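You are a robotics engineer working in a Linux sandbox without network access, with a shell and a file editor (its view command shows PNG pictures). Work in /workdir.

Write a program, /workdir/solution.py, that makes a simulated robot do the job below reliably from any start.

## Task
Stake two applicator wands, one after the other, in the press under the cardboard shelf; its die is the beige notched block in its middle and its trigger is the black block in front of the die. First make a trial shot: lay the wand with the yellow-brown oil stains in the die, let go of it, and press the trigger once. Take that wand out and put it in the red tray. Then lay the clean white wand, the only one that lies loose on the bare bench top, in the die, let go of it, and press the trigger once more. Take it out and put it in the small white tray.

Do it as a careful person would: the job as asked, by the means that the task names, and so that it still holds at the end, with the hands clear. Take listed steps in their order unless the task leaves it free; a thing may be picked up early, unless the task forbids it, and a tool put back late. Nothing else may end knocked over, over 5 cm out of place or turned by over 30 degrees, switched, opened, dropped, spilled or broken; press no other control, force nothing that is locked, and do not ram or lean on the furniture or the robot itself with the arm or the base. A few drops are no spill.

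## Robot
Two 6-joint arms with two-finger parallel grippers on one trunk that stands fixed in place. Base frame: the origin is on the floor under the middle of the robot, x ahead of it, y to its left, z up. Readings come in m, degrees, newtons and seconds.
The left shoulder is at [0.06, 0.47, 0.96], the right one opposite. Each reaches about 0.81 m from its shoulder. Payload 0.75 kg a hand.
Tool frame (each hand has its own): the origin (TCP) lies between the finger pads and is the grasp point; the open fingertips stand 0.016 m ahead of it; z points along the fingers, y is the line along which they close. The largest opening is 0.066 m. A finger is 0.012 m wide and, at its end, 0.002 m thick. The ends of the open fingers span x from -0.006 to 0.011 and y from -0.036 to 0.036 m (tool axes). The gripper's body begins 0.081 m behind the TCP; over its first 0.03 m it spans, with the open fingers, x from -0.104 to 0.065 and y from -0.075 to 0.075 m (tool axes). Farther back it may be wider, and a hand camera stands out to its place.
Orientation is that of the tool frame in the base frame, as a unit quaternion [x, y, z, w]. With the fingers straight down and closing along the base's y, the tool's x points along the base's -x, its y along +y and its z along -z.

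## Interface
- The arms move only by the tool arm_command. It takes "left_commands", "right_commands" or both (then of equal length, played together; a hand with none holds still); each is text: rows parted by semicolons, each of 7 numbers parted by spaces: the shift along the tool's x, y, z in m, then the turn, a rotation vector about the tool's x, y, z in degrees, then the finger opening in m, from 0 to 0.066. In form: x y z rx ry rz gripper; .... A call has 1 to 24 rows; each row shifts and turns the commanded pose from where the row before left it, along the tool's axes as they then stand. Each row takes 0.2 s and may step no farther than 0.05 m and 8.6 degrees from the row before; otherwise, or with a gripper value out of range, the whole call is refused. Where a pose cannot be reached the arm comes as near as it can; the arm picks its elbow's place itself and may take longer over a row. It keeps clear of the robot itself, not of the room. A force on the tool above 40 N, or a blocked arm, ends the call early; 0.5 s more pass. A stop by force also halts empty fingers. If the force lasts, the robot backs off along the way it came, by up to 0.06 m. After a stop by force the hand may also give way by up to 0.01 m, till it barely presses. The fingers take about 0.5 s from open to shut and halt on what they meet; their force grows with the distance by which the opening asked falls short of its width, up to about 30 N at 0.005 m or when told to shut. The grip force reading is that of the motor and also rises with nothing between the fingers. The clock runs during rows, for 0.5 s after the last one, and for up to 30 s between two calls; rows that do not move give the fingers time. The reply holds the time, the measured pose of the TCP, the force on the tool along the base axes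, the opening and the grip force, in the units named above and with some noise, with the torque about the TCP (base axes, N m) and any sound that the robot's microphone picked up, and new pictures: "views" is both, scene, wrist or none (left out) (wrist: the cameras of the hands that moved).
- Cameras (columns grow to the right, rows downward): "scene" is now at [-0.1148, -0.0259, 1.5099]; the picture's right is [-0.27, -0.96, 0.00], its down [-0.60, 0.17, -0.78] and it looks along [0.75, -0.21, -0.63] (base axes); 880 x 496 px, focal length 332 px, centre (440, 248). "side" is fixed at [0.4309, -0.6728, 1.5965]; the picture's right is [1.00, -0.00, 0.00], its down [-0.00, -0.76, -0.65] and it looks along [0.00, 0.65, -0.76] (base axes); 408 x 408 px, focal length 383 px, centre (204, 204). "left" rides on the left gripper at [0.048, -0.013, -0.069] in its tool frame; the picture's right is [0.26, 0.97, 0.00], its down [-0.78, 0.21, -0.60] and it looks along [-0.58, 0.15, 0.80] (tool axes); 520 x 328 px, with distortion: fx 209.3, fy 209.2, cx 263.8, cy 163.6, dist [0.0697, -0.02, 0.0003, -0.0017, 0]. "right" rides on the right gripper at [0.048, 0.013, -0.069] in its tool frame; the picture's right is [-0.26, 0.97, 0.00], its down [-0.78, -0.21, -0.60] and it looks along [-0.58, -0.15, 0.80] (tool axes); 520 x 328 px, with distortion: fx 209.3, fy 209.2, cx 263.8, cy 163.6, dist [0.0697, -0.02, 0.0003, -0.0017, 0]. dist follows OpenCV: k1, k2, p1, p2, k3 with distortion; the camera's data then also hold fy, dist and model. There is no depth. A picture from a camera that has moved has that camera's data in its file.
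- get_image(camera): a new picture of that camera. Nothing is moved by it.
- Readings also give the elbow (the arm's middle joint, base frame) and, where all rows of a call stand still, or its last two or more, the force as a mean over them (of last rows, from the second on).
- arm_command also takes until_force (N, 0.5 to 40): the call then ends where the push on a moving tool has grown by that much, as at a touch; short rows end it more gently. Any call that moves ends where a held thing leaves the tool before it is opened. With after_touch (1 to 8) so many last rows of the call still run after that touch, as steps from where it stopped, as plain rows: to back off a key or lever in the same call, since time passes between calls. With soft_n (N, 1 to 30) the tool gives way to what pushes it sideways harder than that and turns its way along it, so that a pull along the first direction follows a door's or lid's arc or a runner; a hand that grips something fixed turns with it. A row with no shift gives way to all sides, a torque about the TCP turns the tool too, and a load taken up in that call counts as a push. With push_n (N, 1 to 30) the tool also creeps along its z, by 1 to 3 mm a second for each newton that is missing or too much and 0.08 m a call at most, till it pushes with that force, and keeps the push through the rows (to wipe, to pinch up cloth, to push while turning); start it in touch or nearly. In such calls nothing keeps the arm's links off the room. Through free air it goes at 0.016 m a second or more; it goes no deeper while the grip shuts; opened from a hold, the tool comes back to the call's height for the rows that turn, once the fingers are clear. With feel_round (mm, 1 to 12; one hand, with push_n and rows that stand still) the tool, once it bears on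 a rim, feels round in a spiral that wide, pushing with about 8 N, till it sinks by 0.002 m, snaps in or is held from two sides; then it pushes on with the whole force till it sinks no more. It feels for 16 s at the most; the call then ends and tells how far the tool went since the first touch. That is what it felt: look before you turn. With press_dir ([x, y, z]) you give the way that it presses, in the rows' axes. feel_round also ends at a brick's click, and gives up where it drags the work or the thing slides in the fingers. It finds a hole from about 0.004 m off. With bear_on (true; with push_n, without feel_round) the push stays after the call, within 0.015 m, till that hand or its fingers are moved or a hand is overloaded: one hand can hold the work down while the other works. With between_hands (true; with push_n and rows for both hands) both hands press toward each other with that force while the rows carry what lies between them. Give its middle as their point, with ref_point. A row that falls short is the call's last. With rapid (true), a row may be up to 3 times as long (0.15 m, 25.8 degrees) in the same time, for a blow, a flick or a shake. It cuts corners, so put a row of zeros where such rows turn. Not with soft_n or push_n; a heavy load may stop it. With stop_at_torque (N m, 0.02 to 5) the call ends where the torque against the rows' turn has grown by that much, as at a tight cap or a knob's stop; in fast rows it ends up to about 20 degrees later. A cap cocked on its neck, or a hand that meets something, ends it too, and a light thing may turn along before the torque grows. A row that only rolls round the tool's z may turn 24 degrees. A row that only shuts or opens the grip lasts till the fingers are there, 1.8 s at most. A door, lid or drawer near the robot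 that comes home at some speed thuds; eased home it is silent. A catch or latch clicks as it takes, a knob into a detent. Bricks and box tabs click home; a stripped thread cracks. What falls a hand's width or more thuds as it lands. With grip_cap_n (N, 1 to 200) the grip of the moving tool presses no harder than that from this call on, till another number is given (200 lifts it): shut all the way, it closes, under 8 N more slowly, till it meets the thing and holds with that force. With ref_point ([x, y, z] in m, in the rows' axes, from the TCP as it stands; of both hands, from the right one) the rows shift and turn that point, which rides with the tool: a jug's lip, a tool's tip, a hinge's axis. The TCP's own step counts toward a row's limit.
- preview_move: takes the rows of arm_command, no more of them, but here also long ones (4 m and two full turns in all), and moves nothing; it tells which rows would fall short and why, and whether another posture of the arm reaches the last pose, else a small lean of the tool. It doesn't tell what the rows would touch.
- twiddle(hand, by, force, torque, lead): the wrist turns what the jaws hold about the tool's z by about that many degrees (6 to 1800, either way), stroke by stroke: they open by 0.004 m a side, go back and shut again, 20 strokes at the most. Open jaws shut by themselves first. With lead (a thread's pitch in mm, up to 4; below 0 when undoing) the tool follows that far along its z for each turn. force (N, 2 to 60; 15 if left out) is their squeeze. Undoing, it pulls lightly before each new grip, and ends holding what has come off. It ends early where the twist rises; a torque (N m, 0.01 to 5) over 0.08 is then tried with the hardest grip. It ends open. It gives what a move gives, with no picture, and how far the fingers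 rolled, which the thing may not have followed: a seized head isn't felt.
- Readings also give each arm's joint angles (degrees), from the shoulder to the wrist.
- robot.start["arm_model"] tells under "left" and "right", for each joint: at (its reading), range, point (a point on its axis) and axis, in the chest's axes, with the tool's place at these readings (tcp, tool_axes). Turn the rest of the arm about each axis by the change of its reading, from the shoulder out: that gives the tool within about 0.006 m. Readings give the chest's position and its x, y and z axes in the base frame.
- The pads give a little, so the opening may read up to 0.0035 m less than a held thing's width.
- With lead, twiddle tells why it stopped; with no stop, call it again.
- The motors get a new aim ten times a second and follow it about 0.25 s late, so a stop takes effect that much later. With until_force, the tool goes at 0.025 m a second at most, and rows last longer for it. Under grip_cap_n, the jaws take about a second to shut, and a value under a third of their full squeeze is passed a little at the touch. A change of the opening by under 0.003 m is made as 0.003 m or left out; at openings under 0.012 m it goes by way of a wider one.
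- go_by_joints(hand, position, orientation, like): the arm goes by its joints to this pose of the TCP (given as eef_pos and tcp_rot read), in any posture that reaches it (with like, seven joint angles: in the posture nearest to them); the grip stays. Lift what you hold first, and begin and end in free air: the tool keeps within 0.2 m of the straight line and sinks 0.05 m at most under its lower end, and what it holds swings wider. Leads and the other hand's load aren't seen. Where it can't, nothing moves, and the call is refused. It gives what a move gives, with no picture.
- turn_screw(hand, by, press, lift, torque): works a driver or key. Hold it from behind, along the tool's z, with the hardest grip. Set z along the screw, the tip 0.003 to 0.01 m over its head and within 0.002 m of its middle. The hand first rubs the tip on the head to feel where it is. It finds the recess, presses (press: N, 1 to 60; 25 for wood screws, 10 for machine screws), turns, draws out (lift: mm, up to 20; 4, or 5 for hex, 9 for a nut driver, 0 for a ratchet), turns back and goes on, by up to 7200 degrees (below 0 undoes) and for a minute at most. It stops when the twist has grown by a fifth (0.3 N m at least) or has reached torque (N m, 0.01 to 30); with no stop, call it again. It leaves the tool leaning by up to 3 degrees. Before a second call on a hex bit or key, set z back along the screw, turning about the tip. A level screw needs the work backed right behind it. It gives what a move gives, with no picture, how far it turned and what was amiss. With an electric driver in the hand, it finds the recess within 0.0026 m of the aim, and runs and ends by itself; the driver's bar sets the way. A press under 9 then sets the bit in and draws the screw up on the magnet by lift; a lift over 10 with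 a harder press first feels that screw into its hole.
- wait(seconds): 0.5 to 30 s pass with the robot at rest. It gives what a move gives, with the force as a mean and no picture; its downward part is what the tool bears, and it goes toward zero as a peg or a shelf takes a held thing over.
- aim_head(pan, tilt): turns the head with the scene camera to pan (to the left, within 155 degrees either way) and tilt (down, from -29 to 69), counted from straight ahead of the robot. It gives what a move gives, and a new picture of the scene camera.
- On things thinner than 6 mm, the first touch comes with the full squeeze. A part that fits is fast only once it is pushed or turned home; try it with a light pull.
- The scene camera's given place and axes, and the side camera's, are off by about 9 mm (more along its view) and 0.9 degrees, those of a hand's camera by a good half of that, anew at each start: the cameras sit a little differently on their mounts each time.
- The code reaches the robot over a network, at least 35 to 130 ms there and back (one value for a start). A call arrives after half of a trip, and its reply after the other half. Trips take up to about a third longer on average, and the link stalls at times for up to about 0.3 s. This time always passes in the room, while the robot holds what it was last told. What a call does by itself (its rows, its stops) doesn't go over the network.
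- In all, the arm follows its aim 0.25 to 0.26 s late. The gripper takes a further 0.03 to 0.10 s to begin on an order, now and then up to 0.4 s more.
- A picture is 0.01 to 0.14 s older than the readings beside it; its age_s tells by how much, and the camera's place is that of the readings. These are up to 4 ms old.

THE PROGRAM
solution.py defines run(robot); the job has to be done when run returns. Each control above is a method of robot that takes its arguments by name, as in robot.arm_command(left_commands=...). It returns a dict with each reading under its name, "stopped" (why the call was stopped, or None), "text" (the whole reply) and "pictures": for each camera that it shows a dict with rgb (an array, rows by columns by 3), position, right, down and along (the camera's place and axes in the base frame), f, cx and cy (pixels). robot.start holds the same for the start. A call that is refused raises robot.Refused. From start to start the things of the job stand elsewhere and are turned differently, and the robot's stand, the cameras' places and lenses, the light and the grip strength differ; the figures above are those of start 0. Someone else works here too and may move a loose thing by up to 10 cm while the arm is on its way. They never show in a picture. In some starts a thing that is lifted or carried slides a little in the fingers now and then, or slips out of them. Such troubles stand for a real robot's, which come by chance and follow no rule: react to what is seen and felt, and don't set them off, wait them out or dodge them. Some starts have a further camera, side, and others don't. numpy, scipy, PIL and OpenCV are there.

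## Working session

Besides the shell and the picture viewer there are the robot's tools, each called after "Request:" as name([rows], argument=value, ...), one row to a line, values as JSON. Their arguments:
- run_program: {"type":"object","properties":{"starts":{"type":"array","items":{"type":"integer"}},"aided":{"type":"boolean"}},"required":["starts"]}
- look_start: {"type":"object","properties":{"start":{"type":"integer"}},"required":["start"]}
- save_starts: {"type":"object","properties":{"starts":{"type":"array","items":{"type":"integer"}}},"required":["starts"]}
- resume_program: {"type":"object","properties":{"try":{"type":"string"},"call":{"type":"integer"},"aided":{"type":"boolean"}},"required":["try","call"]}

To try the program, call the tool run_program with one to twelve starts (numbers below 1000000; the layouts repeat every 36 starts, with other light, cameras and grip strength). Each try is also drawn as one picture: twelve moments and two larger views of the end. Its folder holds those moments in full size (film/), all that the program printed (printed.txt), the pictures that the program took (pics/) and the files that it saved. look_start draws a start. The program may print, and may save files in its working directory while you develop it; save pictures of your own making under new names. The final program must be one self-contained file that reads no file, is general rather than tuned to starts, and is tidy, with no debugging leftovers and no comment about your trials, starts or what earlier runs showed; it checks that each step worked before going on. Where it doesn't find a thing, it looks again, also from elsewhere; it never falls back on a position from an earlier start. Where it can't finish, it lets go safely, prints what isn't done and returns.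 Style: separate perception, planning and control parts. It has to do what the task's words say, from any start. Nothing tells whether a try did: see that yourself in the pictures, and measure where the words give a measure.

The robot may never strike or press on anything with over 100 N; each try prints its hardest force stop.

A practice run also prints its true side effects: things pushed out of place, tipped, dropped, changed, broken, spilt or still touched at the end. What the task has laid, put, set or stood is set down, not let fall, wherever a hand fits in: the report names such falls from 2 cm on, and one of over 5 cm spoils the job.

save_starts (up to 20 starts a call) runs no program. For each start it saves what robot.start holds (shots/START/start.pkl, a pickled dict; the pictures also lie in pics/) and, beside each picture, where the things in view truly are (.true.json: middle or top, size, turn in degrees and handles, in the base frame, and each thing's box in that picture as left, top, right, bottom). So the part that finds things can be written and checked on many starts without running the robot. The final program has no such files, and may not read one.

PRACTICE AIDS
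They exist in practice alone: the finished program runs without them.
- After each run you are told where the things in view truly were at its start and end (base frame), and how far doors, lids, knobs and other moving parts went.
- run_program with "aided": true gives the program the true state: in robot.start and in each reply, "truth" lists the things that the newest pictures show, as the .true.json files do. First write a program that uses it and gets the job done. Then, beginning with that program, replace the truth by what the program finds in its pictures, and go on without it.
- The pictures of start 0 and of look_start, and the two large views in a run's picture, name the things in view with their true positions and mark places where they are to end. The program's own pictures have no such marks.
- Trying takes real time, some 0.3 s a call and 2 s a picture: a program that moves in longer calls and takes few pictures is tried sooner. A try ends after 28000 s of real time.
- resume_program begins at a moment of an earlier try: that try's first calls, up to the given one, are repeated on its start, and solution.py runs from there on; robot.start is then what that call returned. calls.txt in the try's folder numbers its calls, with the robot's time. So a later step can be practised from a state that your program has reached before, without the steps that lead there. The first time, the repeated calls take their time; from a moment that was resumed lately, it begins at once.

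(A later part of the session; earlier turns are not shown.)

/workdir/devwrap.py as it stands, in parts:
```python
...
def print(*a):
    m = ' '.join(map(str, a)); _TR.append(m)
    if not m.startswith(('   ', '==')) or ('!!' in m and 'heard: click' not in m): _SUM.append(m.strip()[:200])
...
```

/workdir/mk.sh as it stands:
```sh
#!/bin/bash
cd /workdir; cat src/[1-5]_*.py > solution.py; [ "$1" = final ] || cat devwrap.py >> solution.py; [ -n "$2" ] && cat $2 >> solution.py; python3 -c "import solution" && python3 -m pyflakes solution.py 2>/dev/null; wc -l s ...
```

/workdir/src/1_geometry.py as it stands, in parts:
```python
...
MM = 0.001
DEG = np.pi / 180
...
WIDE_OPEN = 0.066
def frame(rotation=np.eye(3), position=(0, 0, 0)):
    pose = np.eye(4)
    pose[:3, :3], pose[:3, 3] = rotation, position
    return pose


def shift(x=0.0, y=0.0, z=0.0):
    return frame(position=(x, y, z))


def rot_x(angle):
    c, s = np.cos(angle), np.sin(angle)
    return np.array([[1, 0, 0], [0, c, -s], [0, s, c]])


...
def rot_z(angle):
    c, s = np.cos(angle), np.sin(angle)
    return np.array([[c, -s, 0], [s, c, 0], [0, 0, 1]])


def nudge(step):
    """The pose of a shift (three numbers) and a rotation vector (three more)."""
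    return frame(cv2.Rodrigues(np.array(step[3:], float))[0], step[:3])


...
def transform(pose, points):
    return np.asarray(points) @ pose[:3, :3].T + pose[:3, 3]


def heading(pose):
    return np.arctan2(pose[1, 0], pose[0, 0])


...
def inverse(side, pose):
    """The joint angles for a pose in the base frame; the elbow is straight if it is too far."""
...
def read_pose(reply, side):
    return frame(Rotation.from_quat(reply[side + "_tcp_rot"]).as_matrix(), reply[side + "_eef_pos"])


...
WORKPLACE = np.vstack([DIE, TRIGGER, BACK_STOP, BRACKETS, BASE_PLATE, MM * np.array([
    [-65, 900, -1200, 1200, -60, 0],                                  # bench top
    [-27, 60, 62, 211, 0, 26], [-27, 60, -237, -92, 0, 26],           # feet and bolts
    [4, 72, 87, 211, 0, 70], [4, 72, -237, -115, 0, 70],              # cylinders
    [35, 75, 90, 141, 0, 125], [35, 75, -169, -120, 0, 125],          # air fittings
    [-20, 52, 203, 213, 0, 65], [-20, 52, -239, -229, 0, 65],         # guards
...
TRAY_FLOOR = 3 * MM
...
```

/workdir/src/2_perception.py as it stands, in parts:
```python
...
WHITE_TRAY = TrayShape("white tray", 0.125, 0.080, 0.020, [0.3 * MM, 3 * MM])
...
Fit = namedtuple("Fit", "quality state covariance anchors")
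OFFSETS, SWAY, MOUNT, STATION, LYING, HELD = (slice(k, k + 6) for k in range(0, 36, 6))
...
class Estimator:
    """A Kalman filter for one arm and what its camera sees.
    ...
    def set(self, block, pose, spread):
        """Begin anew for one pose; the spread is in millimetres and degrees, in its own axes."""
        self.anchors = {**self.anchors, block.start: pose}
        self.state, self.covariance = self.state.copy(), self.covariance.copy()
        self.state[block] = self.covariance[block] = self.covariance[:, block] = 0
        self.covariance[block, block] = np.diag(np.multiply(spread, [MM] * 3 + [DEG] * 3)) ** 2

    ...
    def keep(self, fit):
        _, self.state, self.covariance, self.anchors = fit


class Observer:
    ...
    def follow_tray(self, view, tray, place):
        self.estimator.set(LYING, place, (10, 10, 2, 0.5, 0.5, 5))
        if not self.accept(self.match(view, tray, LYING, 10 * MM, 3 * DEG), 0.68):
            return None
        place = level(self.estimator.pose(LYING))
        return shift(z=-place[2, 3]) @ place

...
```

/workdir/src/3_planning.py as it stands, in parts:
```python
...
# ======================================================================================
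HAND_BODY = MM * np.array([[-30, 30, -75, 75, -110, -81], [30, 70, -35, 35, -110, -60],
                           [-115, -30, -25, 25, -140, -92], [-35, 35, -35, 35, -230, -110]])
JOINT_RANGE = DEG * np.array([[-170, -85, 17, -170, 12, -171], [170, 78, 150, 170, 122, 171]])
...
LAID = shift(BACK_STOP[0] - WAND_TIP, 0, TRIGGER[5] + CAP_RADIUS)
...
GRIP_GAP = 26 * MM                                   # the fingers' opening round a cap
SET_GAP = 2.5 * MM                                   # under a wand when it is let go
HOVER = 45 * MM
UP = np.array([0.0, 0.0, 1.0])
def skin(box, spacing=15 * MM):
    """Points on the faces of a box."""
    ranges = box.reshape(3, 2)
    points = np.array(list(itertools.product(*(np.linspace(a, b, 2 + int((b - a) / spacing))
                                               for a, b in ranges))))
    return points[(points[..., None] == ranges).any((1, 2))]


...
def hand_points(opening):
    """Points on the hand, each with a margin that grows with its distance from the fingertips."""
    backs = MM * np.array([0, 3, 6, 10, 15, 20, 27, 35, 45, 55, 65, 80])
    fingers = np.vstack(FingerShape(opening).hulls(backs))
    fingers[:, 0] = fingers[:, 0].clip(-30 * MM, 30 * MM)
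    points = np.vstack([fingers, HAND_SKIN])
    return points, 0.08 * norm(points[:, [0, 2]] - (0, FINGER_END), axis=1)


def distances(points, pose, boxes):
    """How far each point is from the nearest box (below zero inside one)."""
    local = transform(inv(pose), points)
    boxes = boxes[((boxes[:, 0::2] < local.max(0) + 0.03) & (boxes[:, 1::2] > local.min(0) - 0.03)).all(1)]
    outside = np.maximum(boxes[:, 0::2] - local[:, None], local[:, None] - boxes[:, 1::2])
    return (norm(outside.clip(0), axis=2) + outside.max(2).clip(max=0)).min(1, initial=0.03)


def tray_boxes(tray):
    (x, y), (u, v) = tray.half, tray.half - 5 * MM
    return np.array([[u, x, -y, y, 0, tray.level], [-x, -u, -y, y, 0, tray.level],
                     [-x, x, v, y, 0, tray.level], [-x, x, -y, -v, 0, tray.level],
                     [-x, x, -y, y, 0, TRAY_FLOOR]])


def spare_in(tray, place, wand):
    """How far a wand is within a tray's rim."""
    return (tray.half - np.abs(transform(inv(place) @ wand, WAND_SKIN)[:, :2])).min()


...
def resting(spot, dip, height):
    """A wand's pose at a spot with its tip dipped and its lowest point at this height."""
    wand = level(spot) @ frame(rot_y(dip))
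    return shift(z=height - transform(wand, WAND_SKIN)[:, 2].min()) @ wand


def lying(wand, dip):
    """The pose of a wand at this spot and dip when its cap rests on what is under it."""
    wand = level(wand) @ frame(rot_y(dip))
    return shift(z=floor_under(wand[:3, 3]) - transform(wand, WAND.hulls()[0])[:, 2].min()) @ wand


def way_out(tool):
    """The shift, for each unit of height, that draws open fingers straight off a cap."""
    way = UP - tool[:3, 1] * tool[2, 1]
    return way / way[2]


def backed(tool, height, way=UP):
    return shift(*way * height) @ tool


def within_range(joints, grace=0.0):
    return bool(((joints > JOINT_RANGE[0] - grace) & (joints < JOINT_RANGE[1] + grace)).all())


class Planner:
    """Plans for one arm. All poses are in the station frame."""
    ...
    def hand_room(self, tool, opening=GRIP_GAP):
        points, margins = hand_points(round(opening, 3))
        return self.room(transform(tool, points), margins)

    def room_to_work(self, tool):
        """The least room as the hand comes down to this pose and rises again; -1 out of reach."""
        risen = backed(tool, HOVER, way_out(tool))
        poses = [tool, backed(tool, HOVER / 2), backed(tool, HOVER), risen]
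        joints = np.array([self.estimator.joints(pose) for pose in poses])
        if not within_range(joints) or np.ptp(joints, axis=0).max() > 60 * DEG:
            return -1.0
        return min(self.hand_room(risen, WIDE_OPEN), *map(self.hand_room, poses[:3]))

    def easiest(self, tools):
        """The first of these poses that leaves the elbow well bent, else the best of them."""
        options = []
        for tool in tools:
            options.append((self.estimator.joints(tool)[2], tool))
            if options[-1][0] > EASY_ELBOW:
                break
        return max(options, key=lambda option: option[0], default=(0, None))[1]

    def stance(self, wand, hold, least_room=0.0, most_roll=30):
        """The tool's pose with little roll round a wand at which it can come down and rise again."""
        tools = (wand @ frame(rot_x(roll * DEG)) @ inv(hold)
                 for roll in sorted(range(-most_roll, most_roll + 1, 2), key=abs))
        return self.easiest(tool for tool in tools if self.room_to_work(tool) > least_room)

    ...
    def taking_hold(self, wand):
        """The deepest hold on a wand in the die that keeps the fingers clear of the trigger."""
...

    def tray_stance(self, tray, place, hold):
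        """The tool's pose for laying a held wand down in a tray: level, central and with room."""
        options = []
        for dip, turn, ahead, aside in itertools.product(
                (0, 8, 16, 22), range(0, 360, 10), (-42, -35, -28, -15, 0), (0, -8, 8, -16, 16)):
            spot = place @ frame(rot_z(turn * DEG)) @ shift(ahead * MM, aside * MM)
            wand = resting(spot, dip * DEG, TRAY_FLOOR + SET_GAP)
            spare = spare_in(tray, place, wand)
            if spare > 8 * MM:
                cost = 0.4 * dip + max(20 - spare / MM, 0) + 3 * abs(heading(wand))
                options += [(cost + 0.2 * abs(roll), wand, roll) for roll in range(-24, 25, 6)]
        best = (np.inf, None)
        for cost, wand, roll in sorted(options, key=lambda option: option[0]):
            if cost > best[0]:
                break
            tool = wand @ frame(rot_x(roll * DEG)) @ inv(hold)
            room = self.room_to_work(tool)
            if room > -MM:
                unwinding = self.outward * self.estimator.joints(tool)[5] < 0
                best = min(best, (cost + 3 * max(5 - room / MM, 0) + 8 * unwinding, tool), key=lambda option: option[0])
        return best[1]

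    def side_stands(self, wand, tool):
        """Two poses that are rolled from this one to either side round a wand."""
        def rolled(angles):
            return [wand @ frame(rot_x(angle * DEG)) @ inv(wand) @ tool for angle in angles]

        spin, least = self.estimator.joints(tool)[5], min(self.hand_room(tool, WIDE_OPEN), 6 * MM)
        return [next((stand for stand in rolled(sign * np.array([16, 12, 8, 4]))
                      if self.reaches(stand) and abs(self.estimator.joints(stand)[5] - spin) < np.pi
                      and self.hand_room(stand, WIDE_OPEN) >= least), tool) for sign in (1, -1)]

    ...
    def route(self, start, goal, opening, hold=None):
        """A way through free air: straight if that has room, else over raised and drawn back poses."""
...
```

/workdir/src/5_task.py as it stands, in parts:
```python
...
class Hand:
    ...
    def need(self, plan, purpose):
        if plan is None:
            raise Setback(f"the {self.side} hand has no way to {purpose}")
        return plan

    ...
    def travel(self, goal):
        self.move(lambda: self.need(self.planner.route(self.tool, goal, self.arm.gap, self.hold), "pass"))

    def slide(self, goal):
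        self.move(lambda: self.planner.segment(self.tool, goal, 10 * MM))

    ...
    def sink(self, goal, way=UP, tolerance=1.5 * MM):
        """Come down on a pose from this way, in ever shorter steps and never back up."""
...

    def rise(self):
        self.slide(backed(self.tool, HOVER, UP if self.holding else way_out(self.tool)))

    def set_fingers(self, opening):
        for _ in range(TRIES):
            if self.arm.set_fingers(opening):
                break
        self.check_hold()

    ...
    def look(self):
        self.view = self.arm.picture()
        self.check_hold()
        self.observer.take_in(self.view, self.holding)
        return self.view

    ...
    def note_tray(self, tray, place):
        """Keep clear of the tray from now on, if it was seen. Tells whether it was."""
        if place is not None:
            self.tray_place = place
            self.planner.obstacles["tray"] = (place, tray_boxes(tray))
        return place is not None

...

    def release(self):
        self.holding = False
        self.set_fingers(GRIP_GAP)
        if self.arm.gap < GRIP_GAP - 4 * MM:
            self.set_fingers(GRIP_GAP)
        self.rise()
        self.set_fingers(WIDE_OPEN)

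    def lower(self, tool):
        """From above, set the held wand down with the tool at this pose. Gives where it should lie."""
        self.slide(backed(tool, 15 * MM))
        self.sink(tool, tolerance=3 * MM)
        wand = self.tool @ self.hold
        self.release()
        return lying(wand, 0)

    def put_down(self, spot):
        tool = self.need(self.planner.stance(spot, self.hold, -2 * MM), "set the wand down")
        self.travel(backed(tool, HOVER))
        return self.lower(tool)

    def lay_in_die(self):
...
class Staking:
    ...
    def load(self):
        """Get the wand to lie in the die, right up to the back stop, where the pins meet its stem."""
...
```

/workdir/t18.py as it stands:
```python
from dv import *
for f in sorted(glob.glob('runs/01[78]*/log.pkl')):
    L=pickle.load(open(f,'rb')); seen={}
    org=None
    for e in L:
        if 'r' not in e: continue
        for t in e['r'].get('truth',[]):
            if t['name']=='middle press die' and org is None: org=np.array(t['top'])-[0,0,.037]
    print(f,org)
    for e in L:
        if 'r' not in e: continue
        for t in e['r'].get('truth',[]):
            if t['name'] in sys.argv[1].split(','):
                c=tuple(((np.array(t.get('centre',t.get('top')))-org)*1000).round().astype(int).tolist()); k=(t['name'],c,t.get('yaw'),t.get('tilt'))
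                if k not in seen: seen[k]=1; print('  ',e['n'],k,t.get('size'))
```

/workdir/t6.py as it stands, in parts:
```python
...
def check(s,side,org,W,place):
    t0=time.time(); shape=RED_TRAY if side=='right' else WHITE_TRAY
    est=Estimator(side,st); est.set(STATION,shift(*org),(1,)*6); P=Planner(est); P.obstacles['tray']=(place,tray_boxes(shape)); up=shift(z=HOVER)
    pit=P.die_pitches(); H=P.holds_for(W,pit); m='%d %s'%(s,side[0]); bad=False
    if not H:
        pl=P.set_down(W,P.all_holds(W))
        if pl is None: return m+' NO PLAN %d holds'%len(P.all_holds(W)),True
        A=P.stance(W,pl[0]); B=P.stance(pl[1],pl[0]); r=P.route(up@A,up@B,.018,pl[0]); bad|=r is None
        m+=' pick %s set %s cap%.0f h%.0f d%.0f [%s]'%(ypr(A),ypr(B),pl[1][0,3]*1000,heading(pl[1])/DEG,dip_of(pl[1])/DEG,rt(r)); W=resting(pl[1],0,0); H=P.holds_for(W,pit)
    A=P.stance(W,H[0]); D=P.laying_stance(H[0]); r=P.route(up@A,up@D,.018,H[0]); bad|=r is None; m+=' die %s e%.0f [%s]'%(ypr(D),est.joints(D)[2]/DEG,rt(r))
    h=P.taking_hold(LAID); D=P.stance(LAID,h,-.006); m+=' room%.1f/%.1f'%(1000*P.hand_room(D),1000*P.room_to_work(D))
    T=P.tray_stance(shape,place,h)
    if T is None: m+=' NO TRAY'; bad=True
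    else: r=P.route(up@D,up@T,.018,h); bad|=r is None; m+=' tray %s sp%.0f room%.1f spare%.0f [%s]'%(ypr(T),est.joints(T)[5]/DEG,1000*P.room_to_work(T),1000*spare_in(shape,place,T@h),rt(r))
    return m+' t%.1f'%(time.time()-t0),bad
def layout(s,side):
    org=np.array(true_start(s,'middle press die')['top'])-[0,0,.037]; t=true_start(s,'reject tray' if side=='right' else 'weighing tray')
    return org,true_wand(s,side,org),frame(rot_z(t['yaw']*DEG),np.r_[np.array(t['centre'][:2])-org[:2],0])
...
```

View /workdir/tmp/m1.png

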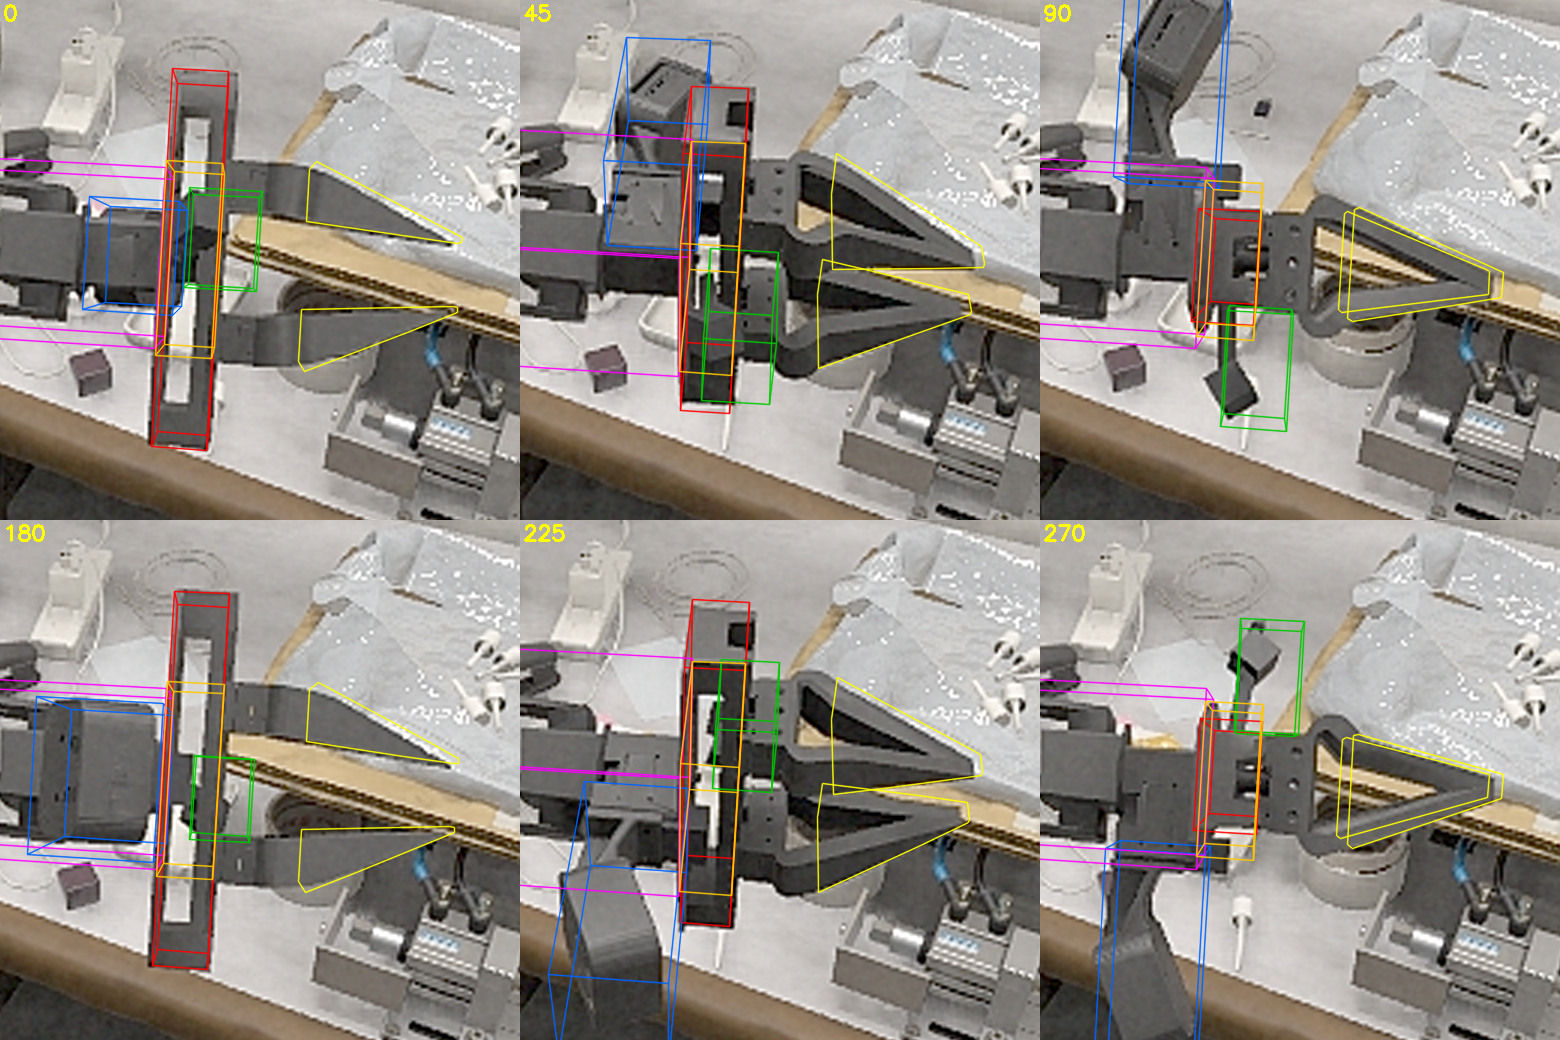

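```bash
cd /workdir; cp -r src tmp/src_v3a; python3 - <<'EOF'
import re
p='src/3_planning.py'; s=open(p).read()
s=s.replace('''HAND_BODY = MM * np.array([[-30, 30, -75, 75, -110, -81], [30, 70, -35, 35, -110, -60],
                           [-115, -30, -25, 25, -140, -92], [-35, 35, -35, 35, -230, -110]])''',
'''HAND_BODY = MM * np.array([[-20, 24, -75, 75, -103, -79], [24, 42, -46, 46, -102, -79],
                           [42, 66, -26, 26, -101, -77], [-125, -20, -27, 27, -140, -96],
                           [-40, 30, -33, 33, -230, -103]])''')
s=s.replace('''    fingers[:, 0] = fingers[:, 0].clip(-30 * MM, 30 * MM)
''','''    fingers[:, 1] = fingers[:, 1].clip(-opening / 2 - 26 * MM, opening / 2 + 26 * MM)
''')
s=s.replace('''def backed(tool, height, way=UP):''','''def way_back(tool):
    """The shift, for each unit of height, that draws the hand back along its fingers."""
    return tool[:3, 2] / tool[2, 2]


def backed(tool, height, way=UP):''')
a=s.index('    def room_to_work'); b=s.index('    def easiest')
s=s[:a]+'''    def room_to_work(self, tool, least, ways):
        """The room for coming to this pose and leaving it by these ways; -1 unless over the least."""
        stages = [(tool, GRIP_GAP), (backed(tool, HOVER, ways[-1]), WIDE_OPEN),
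                  (backed(tool, HOVER / 2, ways[0]), GRIP_GAP), (backed(tool, HOVER, ways[0]), GRIP_GAP)]
        room, first = 1.0, self.estimator.joints(tool)
        for pose, opening in stages:
            joints = self.estimator.joints(pose)
            if not within_range(joints) or np.abs(joints - first).max() > 60 * DEG:
                return -1.0
            room = min(room, self.hand_room(pose, opening))
            if room <= least:
                return -1.0
        return room

'''+s[b:]
s=s.replace('''if self.room_to_work(tool) > least_room)''','''if self.room_to_work(tool, least_room, (UP, way_out(tool))) > -1)''')
a=s.index('    def tray_stance'); b=s.index('    def side_stands')
s=s[:a]+'''    def tray_stance(self, tray, place, hold):
        """The tool's pose for laying a held wand down in a tray: level, central and with room."""
        options = []
        for dip, turn, ahead, aside in itertools.product(
                (0, 10, 20), range(0, 360, 10), (-40, -32, -24, -12), (0, -8, 8, -16, 16)):
            spot = place @ frame(rot_z(turn * DEG)) @ shift(ahead * MM, aside * MM)
            wand = resting(spot, dip * DEG, TRAY_FLOOR + SET_GAP)
            spare = spare_in(tray, place, wand)
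            if spare > 8 * MM:
                cost = 0.4 * dip + max(20 - spare / MM, 0) + 3 * abs(heading(wand))
                options += [(cost + 0.2 * abs(roll), wand, roll) for roll in range(-24, 25, 8)]
        best_cost, best = 60, None
        for cost, wand, roll in sorted(options, key=lambda option: option[0]):
            tool = wand @ frame(rot_x(roll * DEG)) @ inv(hold)
            if cost < best_cost and self.outward * self.estimator.joints(tool)[5] < 0:
                cost += 10  # the wrist would have to unwind by almost a full turn
            if cost < best_cost and tool[2, 2] < -0.5:
                room = self.room_to_work(tool, -MM, (way_back(tool),))
                cost += 3 * max(5 - room / MM, 0)
                best_cost, best = min((best_cost, best), (cost, tool), key=lambda option: option[0])
        return best

'''+s[b:]
open(p,'w').write(s)
p='src/5_task.py'; s=open(p).read()
s=s.replace('''    def rise(self):
        self.slide(backed(self.tool, HOVER, UP if self.holding else way_out(self.tool)))
''','''    def rise(self, way=None):
        if way is None:
            way = UP if self.holding else way_out(self.tool)
        self.slide(backed(self.tool, HOVER, way))
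''')
s=s.replace('''    def release(self):''','''    def release(self, way=None):''').replace('''            self.set_fingers(GRIP_GAP)
        self.rise()
        self.set_fingers(WIDE_OPEN)''','''            self.set_fingers(GRIP_GAP)
        self.rise(way)
        self.set_fingers(WIDE_OPEN)''')
s=s.replace('''    def lower(self, tool):
        """From above, set the held wand down with the tool at this pose. Gives where it should lie."""
        self.slide(backed(tool, 15 * MM))
        self.sink(tool, tolerance=3 * MM)
        wand = self.tool @ self.hold
        self.release()
        return lying(wand, 0)

    def put_down(self, spot):
        tool = self.need(self.planner.stance(spot, self.hold, -2 * MM), "set the wand down")
        self.travel(backed(tool, HOVER))
        return self.lower(tool)
''','''    def lower(self, tool, way_in, way_off):
        """From above, set the held wand down with the tool at this pose. Gives where it should lie."""
        self.slide(backed(tool, 15 * MM, way_in))
        self.sink(tool, way_in, 3 * MM)
        wand = self.tool @ self.hold
        self.release(way_off)
        return lying(wand, 0)

    def put_down(self, spot):
        tool = self.need(self.planner.stance(spot, self.hold, -2 * MM), "set the wand down")
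        self.travel(backed(tool, HOVER))
        return self.lower(tool, UP, way_out(tool))
''')
s=s.replace('''            self.travel(backed(tool, HOVER))
            if self.note_tray(tray, self.observer.follow_tray(self.look(), tray, place)):
                return self.lower(shift(*self.tray_place[:3, 3] - place[:3, 3]) @ tool)''','''            way = way_back(tool)
            self.travel(backed(tool, HOVER, way))
            if self.note_tray(tray, self.observer.follow_tray(self.look(), tray, place)):
                return self.lower(shift(*self.tray_place[:3, 3] - place[:3, 3]) @ tool, way, way)''')
open(p,'w').write(s)
p='t6.py'; s=open(p).read()
s=s.replace("1000*P.room_to_work(D)","1000*P.room_to_work(D,-1,(UP,way_out(D)))").replace("1000*P.room_to_work(T)","1000*P.room_to_work(T,-1,(way_back(T),))").replace("P.route(up@D,up@T,.018,h)","P.route(up@D,backed(T,HOVER,way_back(T)),.018,h)")
s=s.replace("T=P.tray_stance(shape,place,h)","t1=time.time(); T=P.tray_stance(shape,place,h); m+=' tt%.1f'%(time.time()-t1)")
open(p,'w').write(s)
EOF
./mk.sh; time python3 t6.py "[0,1,4,11,28,31]"
```

```text
1537 solution.py
 0 r pick (-20 -282 20 y-90 p10 r0) set (-20 -344 23 y-15 p10 r0) cap-15 h-15 d-0 [11 z68 x-20] die (-22 0 58 y-0 p33 r0) e62 [21 z103 x-50] room4.4/4.4 tt8.6 tray (131 -337 40 y99 p15 r0) sp80 room7.5 spare21 [38 z140 x-50] t10.3
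 0 l pick (19 313 20 y19 p20 r-4) set (-13 332 27 y-135 p-0 r0) cap-15 h45 d-20 [27 z72 x-50] die (-22 1 58 y0 p33 r-6) e36 [20 z110 x-50] room3.1/3.1 tt2.8 tray (68 387 28 y1 p25 r-8) sp164 room2.8 spare11 [25 z110 x-50] t10.5
 1 r pick (-20 -282 20 y-90 p10 r0) set (-20 -285 23 y-0 p10 r0) cap-15 h0 d-0 [12 z68 x-20] die (-22 0 58 y-0 p33 r0) e62 [19 z103 x-50] room4.4/4.4 tt0.3 tray (153 -434 24 y-9 p35 r0) sp-146 room6.9 spare22 [30 z110 x-50] t1.5
 1 l pick (19 313 20 y19 p20 r-4) set (-13 332 27 y-135 p-0 r0) cap-15 h45 d-20 [27 z72 x-50] die (-22 1 58 y0 p33 r-6) e36 [20 z110 x-50] room3.1/3.1 tt2.7 tray (68 387 28 y1 p25 r-8) sp164 room2.8 spare11 [25 z110 x-50] t9.9
 4 r pick (-20 -282 20 y-90 p10 r0) set (-20 -285 23 y-0 p10 r0) cap-15 h0 d-0 [12 z68 x-20] die (-22 -2 58 y-0 p33 r12) e38 [18 z103 x-50] room2.9/2.9 tt2.1 tray (87 -398 25 y-36 p35 r0) sp-81 room3.9 spare27 [26 z110 x-50] t4.3
BAD 4 l pick (19 313 20 y19 p20 r-2) set (-3 347 27 y-151 p-0 r2) cap-5 h30 d-20 [28 z95 x-50] die (-22 0 58 y-0 p33 r0) e66 [20 z103 x-50] room4.4/4.4 tt4.4 NO TRAY t10.1
 11 r pick (-20 -282 20 y-90 p10 r0) set (-10 -433 23 y-30 p10 r2) cap-5 h-30 d-0 [11 z68 x-19] die (-22 0 58 y-0 p33 r0) e65 [24 z103 x-50] room4.4/4.4 tt3.0 tray (47 -359 40 y-6 p15 r0) sp-169 room8.8 spare17 [23 z110 x-50] t5.1
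 11 l pick (19 313 20 y19 p20 r-4) set (-13 332 27 y-135 p-0 r0) cap-15 h45 d-20 [28 z72 x-50] die (-22 5 58 y1 p33 r-30) e28 [20 z110 x-50] room0.2/0.2 tt0.3 tray (75 385 27 y-10 p35 r0) sp148 room4.3 spare19 [24 z101 x-50] t6.2
 28 r pick (-20 -282 20 y-90 p10 r0) set (-20 -285 23 y-0 p10 r0) cap-15 h0 d-0 [12 z68 x-20] die (-22 0 58 y-0 p33 r0) e45 [18 z103 x-50] room4.4/4.4 tt0.8 tray (58 -434 28 y-1 p25 r0) sp-163 room9.2 spare35 [27 z110 x-50] t2.5
BAD 28 l pick (19 313 20 y19 p20 r-2) set (12 361 27 y-166 p-0 r4) cap10 h15 d-20 [27 z95 x-50] die (-22 0 58 y-0 p33 r0) e50 [22 z103 x-50] room4.4/4.4 tt3.5 NO TRAY t10.0
 31 r pick (-20 -282 20 y-90 p10 r0) set (-20 -344 23 y-15 p10 r0) cap-15 h-15 d-0 [11 z68 x-20] die (-22 0 58 y-0 p33 r0) e65 [21 z103 x-50] room4.4/4.4 tt7.8 tray (122 -346 40 y86 p15 r0) sp90 room7.8 spare21 [36 z100 x-90] t9.6
 31 l pick (19 313 20 y19 p20 r-4) set (-13 332 27 y-135 p-0 r0) cap-15 h45 d-20 [28 z72 x-50] die (-22 5 58 y1 p33 r-30) e28 [20 z110 x-50] room0.2/0.2 tt0.2 tray (75 385 27 y-10 p35 r0) sp148 room4.3 spare19 [24 z101 x-50] t4.7
real	1m25.300s
user	1m22.054s
sys	0m0.054s
```

```bash
cd /workdir; cat > t28.py <<'EOF'
from t6 import *
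for s in range(36):
    org,W,pl=layout(s,'left'); o2,W2,p2=layout(s,'right')
    print(s,(org*1000).round()[:2],'white',(pl[:2,3]*1000).round(),round(heading(pl)/DEG),'red',(p2[:2,3]*1000).round(),round(heading(p2)/DEG))
EOF
python3 t28.py; python3 t18.py 2>&1 | head -50; ls runs/018_start4 runs/018_start4/film
```

```text
0 [485. -43.] white [115. 378.] 0 red [ 109. -303.] 159
1 [485. -43.] white [115. 378.] 0 red [ 173. -437.] -9
2 [535. -43.] white [115. 378.] 0 red [ 112. -441.] 63
3 [535.   7.] white [115. 378.] 0 red [ 121. -415.] 82
4 [485.  57.] white [137. 364.] 180 red [  99. -417.] -56
5 [485. -43.] white [115. 378.] 0 red [  67. -398.] -83
6 [485.   7.] white [115. 378.] 0 red [ 117. -401.] 112
7 [485. -43.] white [115. 378.] 0 red [ 127. -348.] 72
8 [535. -43.] white [115. 378.] 0 red [ 179. -409.] 142
9 [485. -43.] white [115. 378.] 0 red [  96. -358.] -30
10 [485. -43.] white [115. 378.] 0 red [  78. -387.] 98
11 [535. -93.] white [115. 378.] 0 red [  77. -346.] 84
12 [485. -43.] white [115. 378.] 0 red [  94. -394.] -120
13 [535. -93.] white [115. 378.] 0 red [  92. -301.] -1
14 [485. -43.] white [133. 369.] 174 red [ 138. -392.] 64
15 [535.   7.] white [115. 378.] 0 red [ 181. -415.] 14
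16 [485. -43.] white [115. 378.] 0 red [  84. -331.] 93
17 [535.   7.] white [115. 378.] 0 red [ 147. -408.] 176
18 [485.   7.] white [115. 365.] -179 red [  84. -422.] -70
19 [485. -43.] white [115. 378.] 0 red [ 150. -309.] 81
20 [535. -43.] white [115. 378.] 0 red [ 137. -438.] 8
21 [485. -43.] white [115. 378.] 0 red [ 132. -391.] -3
22 [535. -43.] white [115. 378.] 0 red [  74. -309.] -77
23 [485. -43.] white [115. 378.] 0 red [  71. -443.] -16
24 [485. -43.] white [115. 378.] 0 red [ 144. -376.] 39
25 [485. -43.] white [115. 378.] 0 red [ 178. -438.] -86
26 [485.   7.] white [115. 378.] 0 red [  76. -355.] 99
27 [485.   7.] white [115. 378.] 0 red [ 103. -406.] -78
28 [485.   7.] white [167. 368.] -6 red [  89. -435.] 9
29 [485.   7.] white [115. 378.] 0 red [  94. -337.] -23
30 [535. -43.] white [115. 378.] 0 red [  84. -407.] 80
31 [535. -93.] white [115. 378.] 0 red [ 109. -308.] 146
32 [535.   7.] white [115. 378.] 0 red [  94. -431.] 80
33 [485.  57.] white [115. 378.] 0 red [ 140. -347.] -167
34 [485. -43.] white [133. 377.] 3 red [ 122. -326.] 119
35 [535.   7.] white [115. 378.] 0 red [ 121. -380.] 4
runs/017_start1/log.pkl [ 0.485 -0.043  0.75 ]
Traceback (most recent call last):
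  File "/workdir/t18.py", line 13, in <module>
    if t['name'] in sys.argv[1].split(','):
                    ~~~~~~~~^^^
IndexError: list index out of range
runs/018_start4:
calls.txt
film
film.png
log.pkl
pics
printed.txt
solution.py
trace.txt

runs/018_start4/film:
00_0s.png
01_23s.png
02_63s.png
03_85s.png
04_109s.png
05_154s.png
06_191s.png
07_273s.png
08_338s.png
09_422s.png
10_582s.png
11_622s.png
```

```bash
cd /workdir; cat > t29.py <<'EOF'
from t6 import *
s=int(sys.argv[1]); side='left'; tray=WHITE_TRAY
org,W,place=layout(s,side)
est=Estimator(side,st); est.set(STATION,shift(*org),(1,)*6); P=Planner(est); P.obstacles['tray']=(place,tray_boxes(tray))
hold=P.taking_hold(LAID); out=[]
for dip,turn,ahead,aside,lift in itertools.product((0,10,20),range(-60,40,10),(-40,-32,-24),(0,8,16),(0,5,10)):
    spot=shift(*place[:3,3])@frame(rot_z(turn*DEG))@shift(ahead*MM,aside*MM); wand=resting(spot,dip*DEG,TRAY_FLOOR+SET_GAP+lift*MM)
    sp=spare_in(tray,place,wand)
    if sp<.008: continue
    for roll in range(-40,1,8):
        tool=wand@frame(rot_x(roll*DEG))@inv(hold); r=P.room_to_work(tool,-.004,(way_back(tool),))
        if r>-1: out.append((r*1000,dip,turn,ahead,aside,lift,roll,sp*1000,est.joints(tool)[5]/DEG,tool))
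for lift in (0,5,10):
  print('lift',lift)
  for o in sorted([o for o in out if o[5]==lift],key=lambda o:-o[0])[:6]:
    pts,mar=hand_points(.026); Q=transform(o[-1],pts)
    d=[(distances(Q,np.eye(4),b[None])-mar).min()*1000 for b in WORKPLACE]; k=np.argsort(d)[:2]
    print(np.round(o[:-1],1),[(list((WORKPLACE[i]*1000).round().astype(int)[:4].tolist()),round(d[i],1)) for i in k],'tray %.1f'%((distances(Q,*P.obstacles['tray'])-mar).min()*1000))
EOF
python3 t29.py 28 & python3 t29.py 4 > tmp/o4.txt; wait; cat tmp/o4.txt
```

```text
lift 0
[  -3.9    0.   -20.   -40.     8.     0.     0.    11.3 -123.9] [([69, 432, -273, 343], np.float64(-3.9)), ([-18, 18, 402, 438], np.float64(-2.9))] tray -2.4
lift 5
lift 10
lift 0
[ -2.1   0.  -20.  -40.    0.    0.    0.   12.  -97.8] [([69, 432, -273, 343], np.float64(0.2)), ([-65, 900, -1200, 1200], np.float64(9.9))] tray -2.1
[ -2.1   0.    0.  -40.    0.    0.  -24.   12.  -98.6] [([69, 432, -273, 343], np.float64(-1.6)), ([-65, 900, -1200, 1200], np.float64(4.2))] tray -2.1
[ -2.1   0.    0.  -40.    8.    0.  -24.   12.  -98.9] [([69, 432, -273, 343], np.float64(-1.6)), ([-65, 900, -1200, 1200], np.float64(4.2))] tray -2.1
[  -2.1    0.     0.   -40.     8.     0.   -16.    12.  -100.9] [([69, 432, -273, 343], np.float64(-1.6)), ([-65, 900, -1200, 1200], np.float64(5.9))] tray -2.1
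[ -2.3   0.  -20.  -40.    0.    0.   -8.   12.  -99.8] [([69, 432, -273, 343], np.float64(3.3)), ([60, 210, 450, 550], np.float64(6.5))] tray -2.3
[  -2.4    0.   -10.   -40.     8.     0.   -16.    12.6 -102.8] [([69, 432, -273, 343], np.float64(4.2)), ([-65, 900, -1200, 1200], np.float64(5.9))] tray -2.4
lift 5
[  -0.2    0.   -20.   -32.     0.     5.    -8.    17.  -104.1] [([69, 432, -273, 343], np.float64(0.3)), ([-18, 18, 402, 438], np.float64(8.8))] tray -0.2
[  -1.     0.   -20.   -40.     0.     5.    -8.    12.  -101.3] [([69, 432, -273, 343], np.float64(3.0)), ([60, 210, 450, 550], np.float64(8.3))] tray -1.0
[  -1.2    0.   -10.   -40.     0.     5.   -16.    11.2 -104.3] [([69, 432, -273, 343], np.float64(3.3)), ([17, 35, 4, 24], np.float64(10.1))] tray -1.2
[  -1.5    0.   -10.   -40.     8.     5.    -8.    12.6 -107.2] [([69, 432, -273, 343], np.float64(-0.5)), ([17, 35, 4, 24], np.float64(10.1))] tray -1.5
[  -1.6    0.     0.   -40.     8.     5.   -16.    12.  -103.8] [([69, 432, -273, 343], np.float64(-1.6)), ([17, 35, 4, 24], np.float64(10.1))] tray -1.3
[ -1.9   0.   10.  -32.   16.    5.  -32.   16.3 -94.1] [([69, 432, -273, 343], np.float64(0.5)), ([-18, 18, 402, 438], np.float64(4.4))] tray -1.9
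lift 10
[   3.3    0.   -10.   -40.     0.    10.   -16.    11.2 -106. ] [([69, 432, -273, 343], np.float64(3.3)), ([17, 35, 4, 24], np.float64(10.1))] tray 3.7
[   2.5    0.   -20.   -40.     0.    10.    -8.    12.  -102.9] [([69, 432, -273, 343], np.float64(3.0)), ([-40, 150, 520, 710], np.float64(9.9))] tray 2.5
[   0.3    0.   -20.   -32.     0.    10.    -8.    17.  -105.6] [([69, 432, -273, 343], np.float64(0.3)), ([17, 35, 4, 24], np.float64(10.1))] tray 3.4
[  -0.2    0.   -10.   -40.     8.    10.   -16.    12.6 -106.1] [([69, 432, -273, 343], np.float64(4.2)), ([17, 35, 4, 24], np.float64(10.1))] tray -0.2
[  -0.5    0.   -10.   -40.     8.    10.    -8.    12.6 -109.8] [([69, 432, -273, 343], np.float64(-0.5)), ([17, 35, 4, 24], np.float64(10.1))] tray 1.9
[  -1.6    0.     0.   -40.     0.    10.   -24.    12.  -102.2] [([69, 432, -273, 343], np.float64(-1.6)), ([17, 35, 4, 24], np.float64(10.1))] tray 0.2
```

```bash
cd /workdir; grep -n "shelf" tmp/src_v2/*.py | head; grep -n "lay_in_tray" -A28 runs/018_start4/trace.txt | tail -42 | cut -c1-220; cat t16.py
```

```text
tmp/src_v2/1_geometry.py:7:a laid wand's body, x runs along the die's notch towards the shelf, y to the left and z up.
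tmp/src_v2/3_planning.py:13:    [72, 432, -265, 332, 125, 146], [115, 432, -265, 305, 146, 260],  # shelf and its load
tmp/src_v2/3_planning.py:14:    [72, 432, -237, 204, 0, 125], [72, 432, 204, 296, 0, 65],         # under the shelf
287-== left get_clear #264
288-   #265 slide(1) ([ 58.4 458.7 281.6] y25 p37 r-1) err [-0.4 -2.  -4. ] rot 0.9 e88
289-== left put_down #265
290-   #266 travel(1) ([ 16.7 370.4  64.2] y32 p35 r0) err [ 0.2 -0.6  1.4] rot 0.5 e107
291-   #267 slide(1) ([ 16.7 370.4  34.2] y32 p35 r0) err [-1.2 -2.6 -1. ] rot 0.7 e107
292-   #269 sink(2) ([ 16.7 370.4  19.2] y32 p35 r0) err [-0.6  0.2 -1. ] rot 0.2 e107
293-== left release #269
294-   #271 slide(1) ([ 16.  370.6  63. ] y32 p35 r-0) err [-0.5 -2.1 -1.8] rot 0.7 e108
295-== left over_die #273
296-   #274 travel(1) ([-22.8   0.  100. ] y-0 p35 r0) err [1.4 0.1 1.4] rot 0.3 e68
297-   #275 press q0.73 tool ([-21.4   1.   99.6] y0 p35 r0)
298-   #275 lying q0.39 FAIL ([-14.2   0.   46. ] h0.0 d-0.0) true [ 40 384  14] err [ -37.7 -384.    32. ] tilt 79 intool [-24.8   1.1  48.1]
299-== left find_wand #275
300-   #276 travel(1) ([-40. 310. 130.] y5 p35 r0) err [ 2.2 -1.5  2.8] rot 0.7 e120
301-   #277 lying q0.68 ([ 25.7 375.2   9. ] h32.3 d-1.0) true [ 40 384  14] err [-0.3  0.  -4.7] tilt 79 intool [-14.6 -62.3 140.8]
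302-   stained False [0.0, 0.01]
--
317:== left lay_in_tray #294
318-== left find_tray #294
319-   #295 travel(1) ([ 40. 390. 200.] y15 p38 r0) err [-0.5 -0.6 -2.8] rot 0.9 e103
320-   #296 held q0.19 FAIL ([ 48.3 391.2 190.8] h12.6 d-2.3) true [ 64 393 195] err [ 0.4  1.8 -3.5] tilt 75 intool [ 3.4  0.5 10.6]
321-   #296 held q0.17 FAIL ([ 48.3 391.2 190.8] h12.6 d-2.3) true [ 64 393 195] err [ 0.4  1.8 -3.5] tilt 75 intool [ 3.4  0.5 10.6]
322-   #296 tray q0.36 FAIL ([287.8 249.5   0. ] h8.0 d0.0)
323-   #296 tray q1.00 ([137.7 367.2   0.4] h-0.6 d-0.0)
324-   #300 travel(4) ([105.7 385.8  78.1] y-2 p17 r-18) err [-0.8 -1.9  1.6] rot 1.2 e76
325-   #301 held q0.75 ([111.3 380.   72. ] h-11.5 d15.5) true [130 375  73] err [-3.1  1.9 -5.4] tilt 95 intool [ 3.4  0.6 10.6]
326-   #301 tray q0.95 ([139.  368.9  -0.4] h-0.6 d-0.1)
327-   #302 slide(1) ([107.1 387.5  48.1] y-2 p17 r-18) err [-1.4 -4.4  0.6] rot 1.0 e76
328-   #305 sink(3) ([107.1 387.5  33.1] y-2 p17 r-18) err [-0.  -0.8 -0. ] rot 1.3 e76
329-== left release #305
330-   #307 slide(1) ([107.1 402.   76.4] y-1 p16 r-19) err [-2.5 -3.2 -4.8] rot 0.9 e75
331-== left lies_in_tray #308
332-   #309 lying q0.69 ([114.3 380.5  12.3] h-2.4 d-1.7) true [131 375  13] err [-0.2  4.8 -0.2] tilt 90 intool [-8.6 -2.3 64.1]
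333-giving up: the left hand has no way to pass
334-== right get_clear #309
335-   #310 slide(1) ([-150.7 -298.5  299.9] y-10 p20 r1) err [-1.1 -1.2  3.3] rot 0.5 e93
336-   #312 travel(1) ([-150. -300.  250.] y-10 p20 r-0) err [-0.7  2.5  5.6] rot 0.9 e100
337-== left get_clear #312
338-   #313 slide(1) ([105.8 415.4 118.4] y-1 p16 r-19) err [-2.  -1.1 -6.1] rot 1.1 e72
339-   #318 travel(4) ([-150.  300.  250.] y10 p20 r0) err [-0.2  1.   5.4] rot 1.1 e115
340-both wands are staked and in their trays
341-calls 318 cpu 116
from dv import *
L=pickle.load(open(glob.glob('runs/%s*/log.pkl'%sys.argv[1])[0],'rb')); side=sys.argv[2]; R=eval(sys.argv[3])
np.set_printoptions(precision=0,suppress=True,linewidth=200)
prev=None
for e in L:
    if 'r' not in e: continue
    r=e['r']
    if e['n'] in R and e['name']=='arm_command' and side+'_commands' in e['args']:
        rows=np.array([[float(x) for x in row.split()] for row in e['args'][side+'_commands'].split(';')])
        T=read_pose(prev,side); J=[]
        for row in rows: T=T@nudge(np.r_[row[:3],row[3:6]*DEG]); J.append(np.r_[T[:3,3]*1000,inverse(side,T)/DEG])
        print('#',e['n'],len(rows),'end',np.array(r[side+'_eef_pos'])*1000,inverse(side,read_pose(r,side))/DEG,r[side+'_joint angles'],np.array(r[side+'_contact_force']))
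        if len(sys.argv)>4:
            for j in J[::int(sys.argv[4])]: print('    ',j)
    prev=r
```

```bash
cd /workdir; cat > t30.py <<'EOF'
from dv import *
L=pickle.load(open('runs/018_start4/log.pkl','rb')); side='left'
est=Estimator(side,L[0]['r']); SH=MM*np.array([[72,432,-265,335,125,146]])
pts=np.vstack([skin(b,3*MM) for b in HAND_BODY]); prev=None
for e in L:
    if e['name']=='track' and e['side']==side and e['ok']: est.keep(Fit(*e['fit']))
    if 'r' in e:
        r=e['r']
        if 296<=e['n']<=314 and 'left_commands' in e['args']:
            rows=np.array([[float(x) for x in row.split()] for row in e['args'][side+'_commands'].split(';')])
            T=read_pose(prev,side); ds=[]
            for row in rows:
                T=T@nudge(np.r_[row[:3],row[3:6]*DEG]); ds.append(round(1000*distances(transform(est.tool(inverse(side,T)),pts),np.eye(4),SH).min()))
            tool=est.tool(inverse(side,read_pose(r,side))); d=distances(transform(tool,pts),np.eye(4),SH); k=d.argmin()
            sh=[ (np.array(t['centre'])*1000).round().tolist()+[t.get('yaw'),t.get('tilt')] for t in r.get('truth',[]) if 'shelf' in t['name']]
            print(e['n'],'d %.1f'%(d.min()*1000),(pts[k]*1000).round(),(transform(tool,pts[k])*1000).round(),np.array(r['left_contact_force']),ds,sh)
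        prev=r
EOF
python3 t30.py; cat runs/018_start4/printed.txt | tail -5 | cut -c1-600
```

```text
296 d 30.0 [ -20.  -75. -103.] [-56. 442. 266.] [ 0.4 -0.8 -9.5] [30] []
297 d 30.0 [ -20.  -75. -103.] [-119.  328.  250.] [-13.    1.   -2.1] [30, 30, 30, 30, 30, 30, 30, 30, 30, 30, 30, 30, 30, 30, 30, 30, 30, 30, 30, 30, 30, 30, 30, 30] []
298 d 30.0 [ -20.  -75. -103.] [  9. 357. 307.] [-13.3  -0.8  -2.4] [30, 30, 30, 30, 30, 30, 30, 30, 30, 30, 30, 30, 30, 30, 30, 30, 30, 30, 30, 30, 30, 30, 30, 30] []
299 d 30.0 [ -20.  -75. -103.] [-37. 489. 258.] [-12.3  -3.5  -3.5] [30, 30, 30, 30, 30, 30, 30, 30, 30, 30, 30, 30, 30, 30, 30, 30, 30, 30, 30, 30, 30, 30, 30, 30] []
300 d 26.5 [-14.  69. -79.] [ 66. 345. 170.] [4.1 1.6 5.6] [30, 30, 30, 30, 30, 30, 30, 30, 30, 30, 30, 30, 30, 30, 30, 22, 22] []
301 d 26.3 [-14.  69. -79.] [ 66. 344. 170.] [3.4 1.8 5.2] [27] []
302 d 2.9 [ -8.  75. -79.] [ 72. 338. 142.] [-3.9  0.1  4.2] [21, 15, 7, 3, 3] []
303 d 3.5 [-11.  75. -79.] [ 72. 339. 137.] [-3.7 -0.2 12.5] [4, 6, 6] []
304 d 3.7 [-11.  75. -79.] [ 73. 339. 136.] [-5.4  0.3 19.5] [5, 6, 6] []
305 d 4.6 [-11.  75. -79.] [ 73. 340. 126.] [-9.  -1.4 17. ] [5, 6, 6] []
306 d 4.7 [-11.  75. -79.] [ 73. 340. 124.] [-6.1 -2.1 15.6] [5, 5, 5, 5] []
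307 d 25.4 [-17.  75. -79.] [ 66. 352. 164.] [-1.3 -1.5 -8.6] [17, 26, 30, 30, 30, 30] []
308 d 27.0 [-17.  75. -79.] [ 67. 353. 166.] [-1.7 -2.  -8.3] [25, 25, 25, 25] []
309 d 27.3 [-20.  75. -79.] [ 64. 353. 165.] [-2.1 -1.1 -8. ] [27] []
313 d 30.0 [ -20.  -75. -103.] [ 59. 518. 175.] [-1.4 -1.7 -8.1] [30, 30, 30, 30, 30, 30] []
314 d 30.0 [ -20.  -75. -103.] [ 59. 518. 176.] [-0.9 -1.  -7.5] [30, 30, 30, 30] []
oil-stained wand: the wand was not found | die#88 [ 2  0 46] t90 | click=True | die#103 [ 2  0 46] t90 | tray#126 [  99 -424   13] t90 | die#200 [ 2  0 46] t90 | click=True | die#217 [ 2  0 46] t90 | clean wand: the left hand has no way to get into the white tray | die#243 [ 39 383  14] t79 | clean wand: the left hand has no way to get into the white tray | die#275 [ 40 384  14] t79 | tray#309 [131 375  13] t90 | giving up: the left hand has no way to pass | both wands are staked and in their trays | calls 318 cpu 116
```

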